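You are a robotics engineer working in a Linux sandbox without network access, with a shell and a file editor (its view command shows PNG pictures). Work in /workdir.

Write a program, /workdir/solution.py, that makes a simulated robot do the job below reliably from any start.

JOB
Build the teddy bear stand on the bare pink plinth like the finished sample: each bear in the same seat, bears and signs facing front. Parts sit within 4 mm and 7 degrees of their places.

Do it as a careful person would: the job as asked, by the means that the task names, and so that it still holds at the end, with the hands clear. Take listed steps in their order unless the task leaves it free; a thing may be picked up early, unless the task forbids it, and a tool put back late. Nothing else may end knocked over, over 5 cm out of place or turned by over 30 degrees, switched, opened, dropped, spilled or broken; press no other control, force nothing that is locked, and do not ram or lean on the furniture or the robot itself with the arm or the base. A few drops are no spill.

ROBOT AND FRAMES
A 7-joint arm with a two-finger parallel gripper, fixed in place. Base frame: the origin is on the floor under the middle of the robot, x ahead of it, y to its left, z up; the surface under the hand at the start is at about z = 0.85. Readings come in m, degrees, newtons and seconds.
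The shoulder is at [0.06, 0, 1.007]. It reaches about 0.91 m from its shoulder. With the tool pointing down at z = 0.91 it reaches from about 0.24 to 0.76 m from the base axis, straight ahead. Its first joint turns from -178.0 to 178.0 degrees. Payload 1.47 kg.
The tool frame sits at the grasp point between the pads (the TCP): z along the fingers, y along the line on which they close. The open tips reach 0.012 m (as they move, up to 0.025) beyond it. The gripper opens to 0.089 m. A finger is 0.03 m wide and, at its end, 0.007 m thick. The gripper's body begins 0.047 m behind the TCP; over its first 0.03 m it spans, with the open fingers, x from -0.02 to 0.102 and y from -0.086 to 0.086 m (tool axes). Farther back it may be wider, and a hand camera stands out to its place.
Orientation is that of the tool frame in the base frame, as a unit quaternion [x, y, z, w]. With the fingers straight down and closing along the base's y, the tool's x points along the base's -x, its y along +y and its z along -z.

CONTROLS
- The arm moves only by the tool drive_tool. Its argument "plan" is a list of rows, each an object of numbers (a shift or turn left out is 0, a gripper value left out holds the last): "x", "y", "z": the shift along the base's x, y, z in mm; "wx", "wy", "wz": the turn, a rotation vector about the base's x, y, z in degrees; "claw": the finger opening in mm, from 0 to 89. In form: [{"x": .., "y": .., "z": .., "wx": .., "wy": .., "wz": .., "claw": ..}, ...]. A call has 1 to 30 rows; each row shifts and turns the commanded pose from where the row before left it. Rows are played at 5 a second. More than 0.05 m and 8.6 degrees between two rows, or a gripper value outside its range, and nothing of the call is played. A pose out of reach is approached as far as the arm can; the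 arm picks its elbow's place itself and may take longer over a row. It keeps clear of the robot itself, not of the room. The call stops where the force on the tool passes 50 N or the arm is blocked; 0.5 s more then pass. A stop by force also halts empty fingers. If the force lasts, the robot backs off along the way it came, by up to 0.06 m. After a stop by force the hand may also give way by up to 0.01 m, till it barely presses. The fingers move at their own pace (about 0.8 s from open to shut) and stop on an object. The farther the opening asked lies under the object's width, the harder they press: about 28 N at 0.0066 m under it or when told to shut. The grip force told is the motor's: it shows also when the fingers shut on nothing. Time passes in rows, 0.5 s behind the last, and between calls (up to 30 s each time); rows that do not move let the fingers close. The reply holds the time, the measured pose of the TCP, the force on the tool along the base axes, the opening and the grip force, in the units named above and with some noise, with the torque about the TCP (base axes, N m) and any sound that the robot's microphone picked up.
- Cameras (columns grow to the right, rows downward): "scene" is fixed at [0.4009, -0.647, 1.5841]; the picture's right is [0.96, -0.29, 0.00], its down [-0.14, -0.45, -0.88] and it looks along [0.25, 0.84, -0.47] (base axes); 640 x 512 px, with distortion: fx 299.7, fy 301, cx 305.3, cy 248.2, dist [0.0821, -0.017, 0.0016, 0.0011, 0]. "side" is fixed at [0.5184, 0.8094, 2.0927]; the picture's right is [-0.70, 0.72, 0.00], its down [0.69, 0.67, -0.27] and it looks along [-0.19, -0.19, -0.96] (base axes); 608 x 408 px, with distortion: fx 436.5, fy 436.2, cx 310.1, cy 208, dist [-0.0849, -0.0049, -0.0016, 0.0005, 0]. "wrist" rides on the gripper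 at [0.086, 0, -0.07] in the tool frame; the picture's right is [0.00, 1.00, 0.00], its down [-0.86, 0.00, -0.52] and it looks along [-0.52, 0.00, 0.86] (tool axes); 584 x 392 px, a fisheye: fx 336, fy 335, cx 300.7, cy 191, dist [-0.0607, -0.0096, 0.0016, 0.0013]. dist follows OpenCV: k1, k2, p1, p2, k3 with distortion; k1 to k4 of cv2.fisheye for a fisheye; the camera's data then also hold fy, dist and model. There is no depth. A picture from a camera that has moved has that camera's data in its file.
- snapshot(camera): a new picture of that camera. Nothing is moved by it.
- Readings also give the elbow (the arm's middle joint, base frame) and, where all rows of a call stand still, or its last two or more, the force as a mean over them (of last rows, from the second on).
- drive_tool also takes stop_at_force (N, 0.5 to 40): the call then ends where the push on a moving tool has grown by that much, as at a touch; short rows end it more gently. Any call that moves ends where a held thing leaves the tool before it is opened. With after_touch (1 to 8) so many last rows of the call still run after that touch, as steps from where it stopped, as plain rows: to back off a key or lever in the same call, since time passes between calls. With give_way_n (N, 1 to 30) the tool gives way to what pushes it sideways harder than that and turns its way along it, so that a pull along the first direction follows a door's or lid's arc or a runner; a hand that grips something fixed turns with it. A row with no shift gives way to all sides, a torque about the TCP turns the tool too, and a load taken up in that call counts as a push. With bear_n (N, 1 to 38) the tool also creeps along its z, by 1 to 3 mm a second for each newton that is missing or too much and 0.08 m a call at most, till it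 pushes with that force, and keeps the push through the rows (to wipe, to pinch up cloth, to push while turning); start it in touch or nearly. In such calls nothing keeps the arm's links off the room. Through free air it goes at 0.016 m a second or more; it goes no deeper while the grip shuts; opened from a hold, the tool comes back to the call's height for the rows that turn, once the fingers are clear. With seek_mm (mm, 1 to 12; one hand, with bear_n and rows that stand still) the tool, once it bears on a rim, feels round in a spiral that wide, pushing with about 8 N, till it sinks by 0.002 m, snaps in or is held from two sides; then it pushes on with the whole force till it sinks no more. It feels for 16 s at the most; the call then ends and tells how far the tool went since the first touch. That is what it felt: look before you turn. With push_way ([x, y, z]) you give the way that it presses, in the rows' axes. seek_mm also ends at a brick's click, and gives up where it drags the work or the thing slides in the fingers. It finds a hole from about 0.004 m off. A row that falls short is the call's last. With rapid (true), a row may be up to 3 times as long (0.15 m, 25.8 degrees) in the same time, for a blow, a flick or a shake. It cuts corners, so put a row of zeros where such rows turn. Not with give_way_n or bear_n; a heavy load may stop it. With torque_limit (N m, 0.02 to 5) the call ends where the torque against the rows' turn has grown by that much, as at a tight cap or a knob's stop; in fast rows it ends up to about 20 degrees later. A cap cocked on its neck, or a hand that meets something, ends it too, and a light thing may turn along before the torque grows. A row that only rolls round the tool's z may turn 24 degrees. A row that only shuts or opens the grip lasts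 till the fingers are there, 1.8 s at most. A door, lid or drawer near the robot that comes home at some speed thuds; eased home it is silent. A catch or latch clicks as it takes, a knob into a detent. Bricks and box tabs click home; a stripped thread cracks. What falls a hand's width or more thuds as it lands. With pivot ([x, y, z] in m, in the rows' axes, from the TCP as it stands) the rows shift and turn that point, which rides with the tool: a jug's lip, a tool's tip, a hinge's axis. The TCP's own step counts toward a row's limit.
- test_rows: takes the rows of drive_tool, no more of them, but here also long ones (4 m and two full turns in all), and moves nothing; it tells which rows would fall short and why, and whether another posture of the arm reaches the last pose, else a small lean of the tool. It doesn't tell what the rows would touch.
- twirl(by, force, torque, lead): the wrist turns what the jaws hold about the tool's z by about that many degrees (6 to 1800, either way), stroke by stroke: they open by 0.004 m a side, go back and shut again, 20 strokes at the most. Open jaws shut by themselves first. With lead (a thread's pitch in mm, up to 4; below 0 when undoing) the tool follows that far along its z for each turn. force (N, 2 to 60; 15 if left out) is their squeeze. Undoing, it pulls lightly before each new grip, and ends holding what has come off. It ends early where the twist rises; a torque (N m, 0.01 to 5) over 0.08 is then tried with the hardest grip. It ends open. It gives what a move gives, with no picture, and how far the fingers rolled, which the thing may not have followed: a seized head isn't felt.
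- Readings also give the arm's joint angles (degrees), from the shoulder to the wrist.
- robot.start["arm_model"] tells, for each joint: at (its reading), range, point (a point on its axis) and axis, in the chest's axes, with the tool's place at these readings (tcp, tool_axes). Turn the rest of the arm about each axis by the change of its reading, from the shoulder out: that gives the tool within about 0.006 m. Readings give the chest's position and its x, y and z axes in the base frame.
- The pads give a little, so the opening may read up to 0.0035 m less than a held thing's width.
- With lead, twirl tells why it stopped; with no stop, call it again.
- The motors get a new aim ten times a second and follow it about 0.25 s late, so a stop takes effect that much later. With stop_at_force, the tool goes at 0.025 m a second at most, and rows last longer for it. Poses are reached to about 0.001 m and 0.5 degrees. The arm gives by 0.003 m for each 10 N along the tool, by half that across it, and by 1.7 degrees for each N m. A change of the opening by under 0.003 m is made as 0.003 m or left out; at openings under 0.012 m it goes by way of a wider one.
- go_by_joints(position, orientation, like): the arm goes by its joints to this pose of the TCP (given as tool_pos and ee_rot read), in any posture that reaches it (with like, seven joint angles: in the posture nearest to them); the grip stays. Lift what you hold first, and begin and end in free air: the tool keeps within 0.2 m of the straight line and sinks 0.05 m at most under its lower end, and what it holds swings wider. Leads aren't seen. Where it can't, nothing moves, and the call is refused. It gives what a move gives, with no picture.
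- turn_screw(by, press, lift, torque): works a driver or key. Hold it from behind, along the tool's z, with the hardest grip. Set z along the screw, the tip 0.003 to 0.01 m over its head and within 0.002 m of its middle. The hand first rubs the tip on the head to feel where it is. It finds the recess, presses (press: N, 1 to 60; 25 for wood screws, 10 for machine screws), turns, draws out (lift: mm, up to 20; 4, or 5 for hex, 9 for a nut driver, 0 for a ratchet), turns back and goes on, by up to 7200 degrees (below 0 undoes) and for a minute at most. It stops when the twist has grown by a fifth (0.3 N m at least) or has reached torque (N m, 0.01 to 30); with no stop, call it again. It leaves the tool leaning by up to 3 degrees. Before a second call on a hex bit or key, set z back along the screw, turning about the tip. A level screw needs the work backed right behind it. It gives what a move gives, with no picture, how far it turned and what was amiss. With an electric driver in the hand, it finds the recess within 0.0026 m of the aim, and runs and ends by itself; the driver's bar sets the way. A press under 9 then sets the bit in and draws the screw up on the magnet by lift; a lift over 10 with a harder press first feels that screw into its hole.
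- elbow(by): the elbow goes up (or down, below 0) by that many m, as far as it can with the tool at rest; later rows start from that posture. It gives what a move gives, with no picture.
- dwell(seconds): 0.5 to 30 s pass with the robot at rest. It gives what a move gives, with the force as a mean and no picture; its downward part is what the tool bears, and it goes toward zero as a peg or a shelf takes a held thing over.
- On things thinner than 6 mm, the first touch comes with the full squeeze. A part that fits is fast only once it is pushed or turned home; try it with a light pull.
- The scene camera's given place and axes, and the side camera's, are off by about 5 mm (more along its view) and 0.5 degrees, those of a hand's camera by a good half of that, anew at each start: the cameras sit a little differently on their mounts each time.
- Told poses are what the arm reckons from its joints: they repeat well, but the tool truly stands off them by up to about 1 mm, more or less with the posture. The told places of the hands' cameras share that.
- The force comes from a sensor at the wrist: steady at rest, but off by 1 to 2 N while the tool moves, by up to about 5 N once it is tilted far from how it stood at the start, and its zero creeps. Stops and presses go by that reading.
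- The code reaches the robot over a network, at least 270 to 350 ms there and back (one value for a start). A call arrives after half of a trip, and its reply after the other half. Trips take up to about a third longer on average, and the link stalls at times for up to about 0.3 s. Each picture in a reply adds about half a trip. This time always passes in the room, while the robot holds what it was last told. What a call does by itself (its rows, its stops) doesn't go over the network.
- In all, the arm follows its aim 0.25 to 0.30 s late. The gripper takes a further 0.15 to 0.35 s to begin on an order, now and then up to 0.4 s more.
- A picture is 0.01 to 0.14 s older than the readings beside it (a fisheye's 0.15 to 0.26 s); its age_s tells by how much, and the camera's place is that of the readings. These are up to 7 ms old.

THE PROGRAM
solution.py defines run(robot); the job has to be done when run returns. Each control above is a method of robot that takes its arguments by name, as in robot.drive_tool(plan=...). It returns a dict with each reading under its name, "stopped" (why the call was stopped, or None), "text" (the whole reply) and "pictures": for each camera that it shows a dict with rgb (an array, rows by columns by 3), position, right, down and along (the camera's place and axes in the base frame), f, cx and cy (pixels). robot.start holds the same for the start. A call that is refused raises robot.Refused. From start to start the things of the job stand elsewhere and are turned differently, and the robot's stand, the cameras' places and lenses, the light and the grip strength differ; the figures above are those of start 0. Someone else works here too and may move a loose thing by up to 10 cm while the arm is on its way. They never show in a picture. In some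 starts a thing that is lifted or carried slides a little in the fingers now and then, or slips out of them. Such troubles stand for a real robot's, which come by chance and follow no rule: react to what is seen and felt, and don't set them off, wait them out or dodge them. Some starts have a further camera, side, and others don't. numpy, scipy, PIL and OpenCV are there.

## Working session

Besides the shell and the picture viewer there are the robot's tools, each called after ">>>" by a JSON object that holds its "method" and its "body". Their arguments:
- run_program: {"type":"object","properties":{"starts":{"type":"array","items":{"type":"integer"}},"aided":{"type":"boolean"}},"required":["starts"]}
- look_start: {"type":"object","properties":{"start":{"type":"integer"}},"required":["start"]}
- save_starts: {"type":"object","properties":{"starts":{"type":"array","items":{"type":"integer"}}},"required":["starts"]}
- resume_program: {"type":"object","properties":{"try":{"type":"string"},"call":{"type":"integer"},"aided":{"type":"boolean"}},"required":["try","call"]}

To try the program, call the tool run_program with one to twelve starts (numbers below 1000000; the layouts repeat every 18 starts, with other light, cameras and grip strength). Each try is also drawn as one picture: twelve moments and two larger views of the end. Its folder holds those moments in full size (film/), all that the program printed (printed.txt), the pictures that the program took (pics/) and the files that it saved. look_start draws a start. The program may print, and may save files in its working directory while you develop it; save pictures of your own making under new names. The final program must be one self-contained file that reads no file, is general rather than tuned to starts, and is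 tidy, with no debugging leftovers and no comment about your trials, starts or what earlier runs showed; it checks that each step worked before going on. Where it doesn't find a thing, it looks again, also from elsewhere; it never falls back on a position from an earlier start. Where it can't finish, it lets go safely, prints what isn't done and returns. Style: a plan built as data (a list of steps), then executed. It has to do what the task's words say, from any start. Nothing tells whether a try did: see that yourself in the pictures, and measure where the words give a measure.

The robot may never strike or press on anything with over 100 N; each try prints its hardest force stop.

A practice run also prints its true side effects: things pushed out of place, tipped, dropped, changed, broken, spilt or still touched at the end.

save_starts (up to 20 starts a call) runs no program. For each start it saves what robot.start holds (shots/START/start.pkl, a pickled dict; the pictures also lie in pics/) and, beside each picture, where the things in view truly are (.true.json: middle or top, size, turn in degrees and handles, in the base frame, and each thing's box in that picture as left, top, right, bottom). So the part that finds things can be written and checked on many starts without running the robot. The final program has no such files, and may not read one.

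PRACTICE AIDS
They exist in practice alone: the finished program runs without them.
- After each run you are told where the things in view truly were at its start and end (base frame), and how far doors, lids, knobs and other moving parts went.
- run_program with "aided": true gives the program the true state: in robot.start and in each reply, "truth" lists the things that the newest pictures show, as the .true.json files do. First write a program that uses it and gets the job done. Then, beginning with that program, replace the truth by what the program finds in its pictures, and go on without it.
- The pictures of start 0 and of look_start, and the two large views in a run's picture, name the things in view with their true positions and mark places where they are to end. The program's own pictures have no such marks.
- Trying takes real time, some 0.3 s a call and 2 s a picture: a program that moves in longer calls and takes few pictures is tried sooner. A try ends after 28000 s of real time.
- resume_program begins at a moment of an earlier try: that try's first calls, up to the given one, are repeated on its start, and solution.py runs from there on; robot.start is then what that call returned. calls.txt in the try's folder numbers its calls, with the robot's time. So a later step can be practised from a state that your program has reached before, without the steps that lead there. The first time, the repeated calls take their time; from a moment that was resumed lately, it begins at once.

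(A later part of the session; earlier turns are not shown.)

View /tmp/m.png

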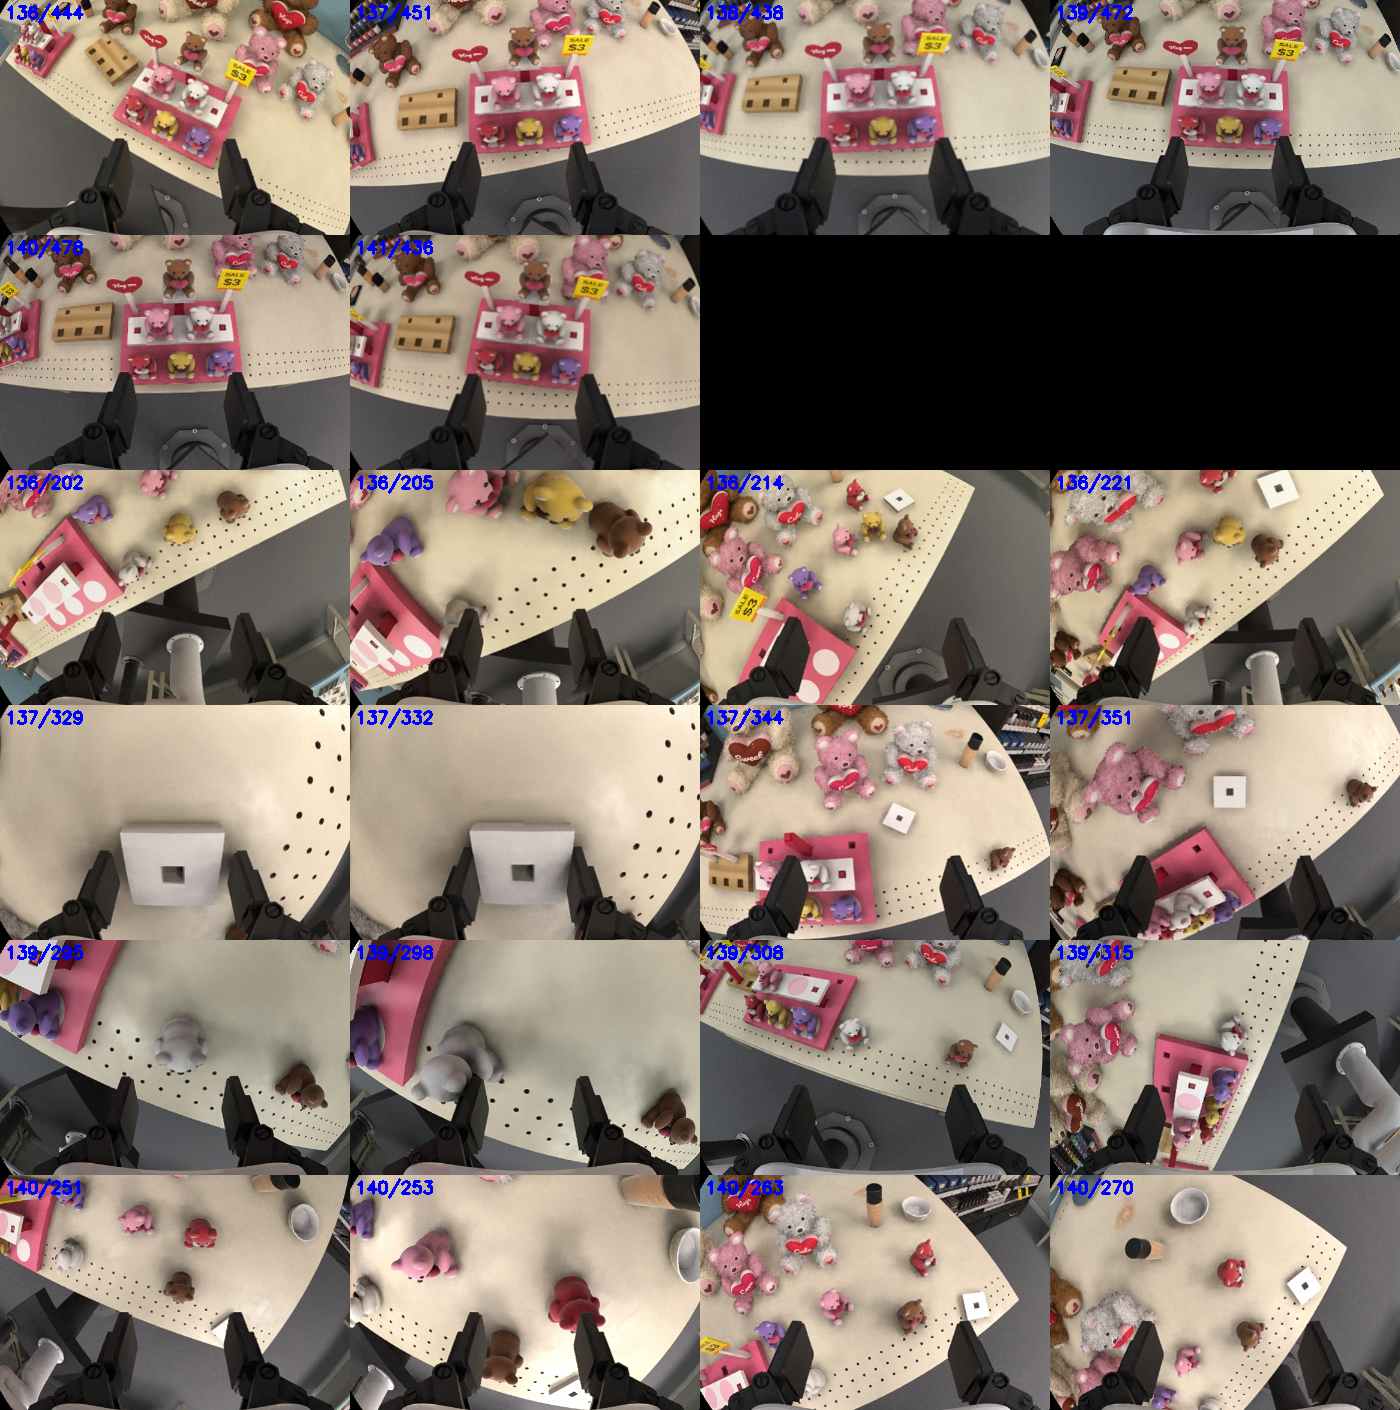

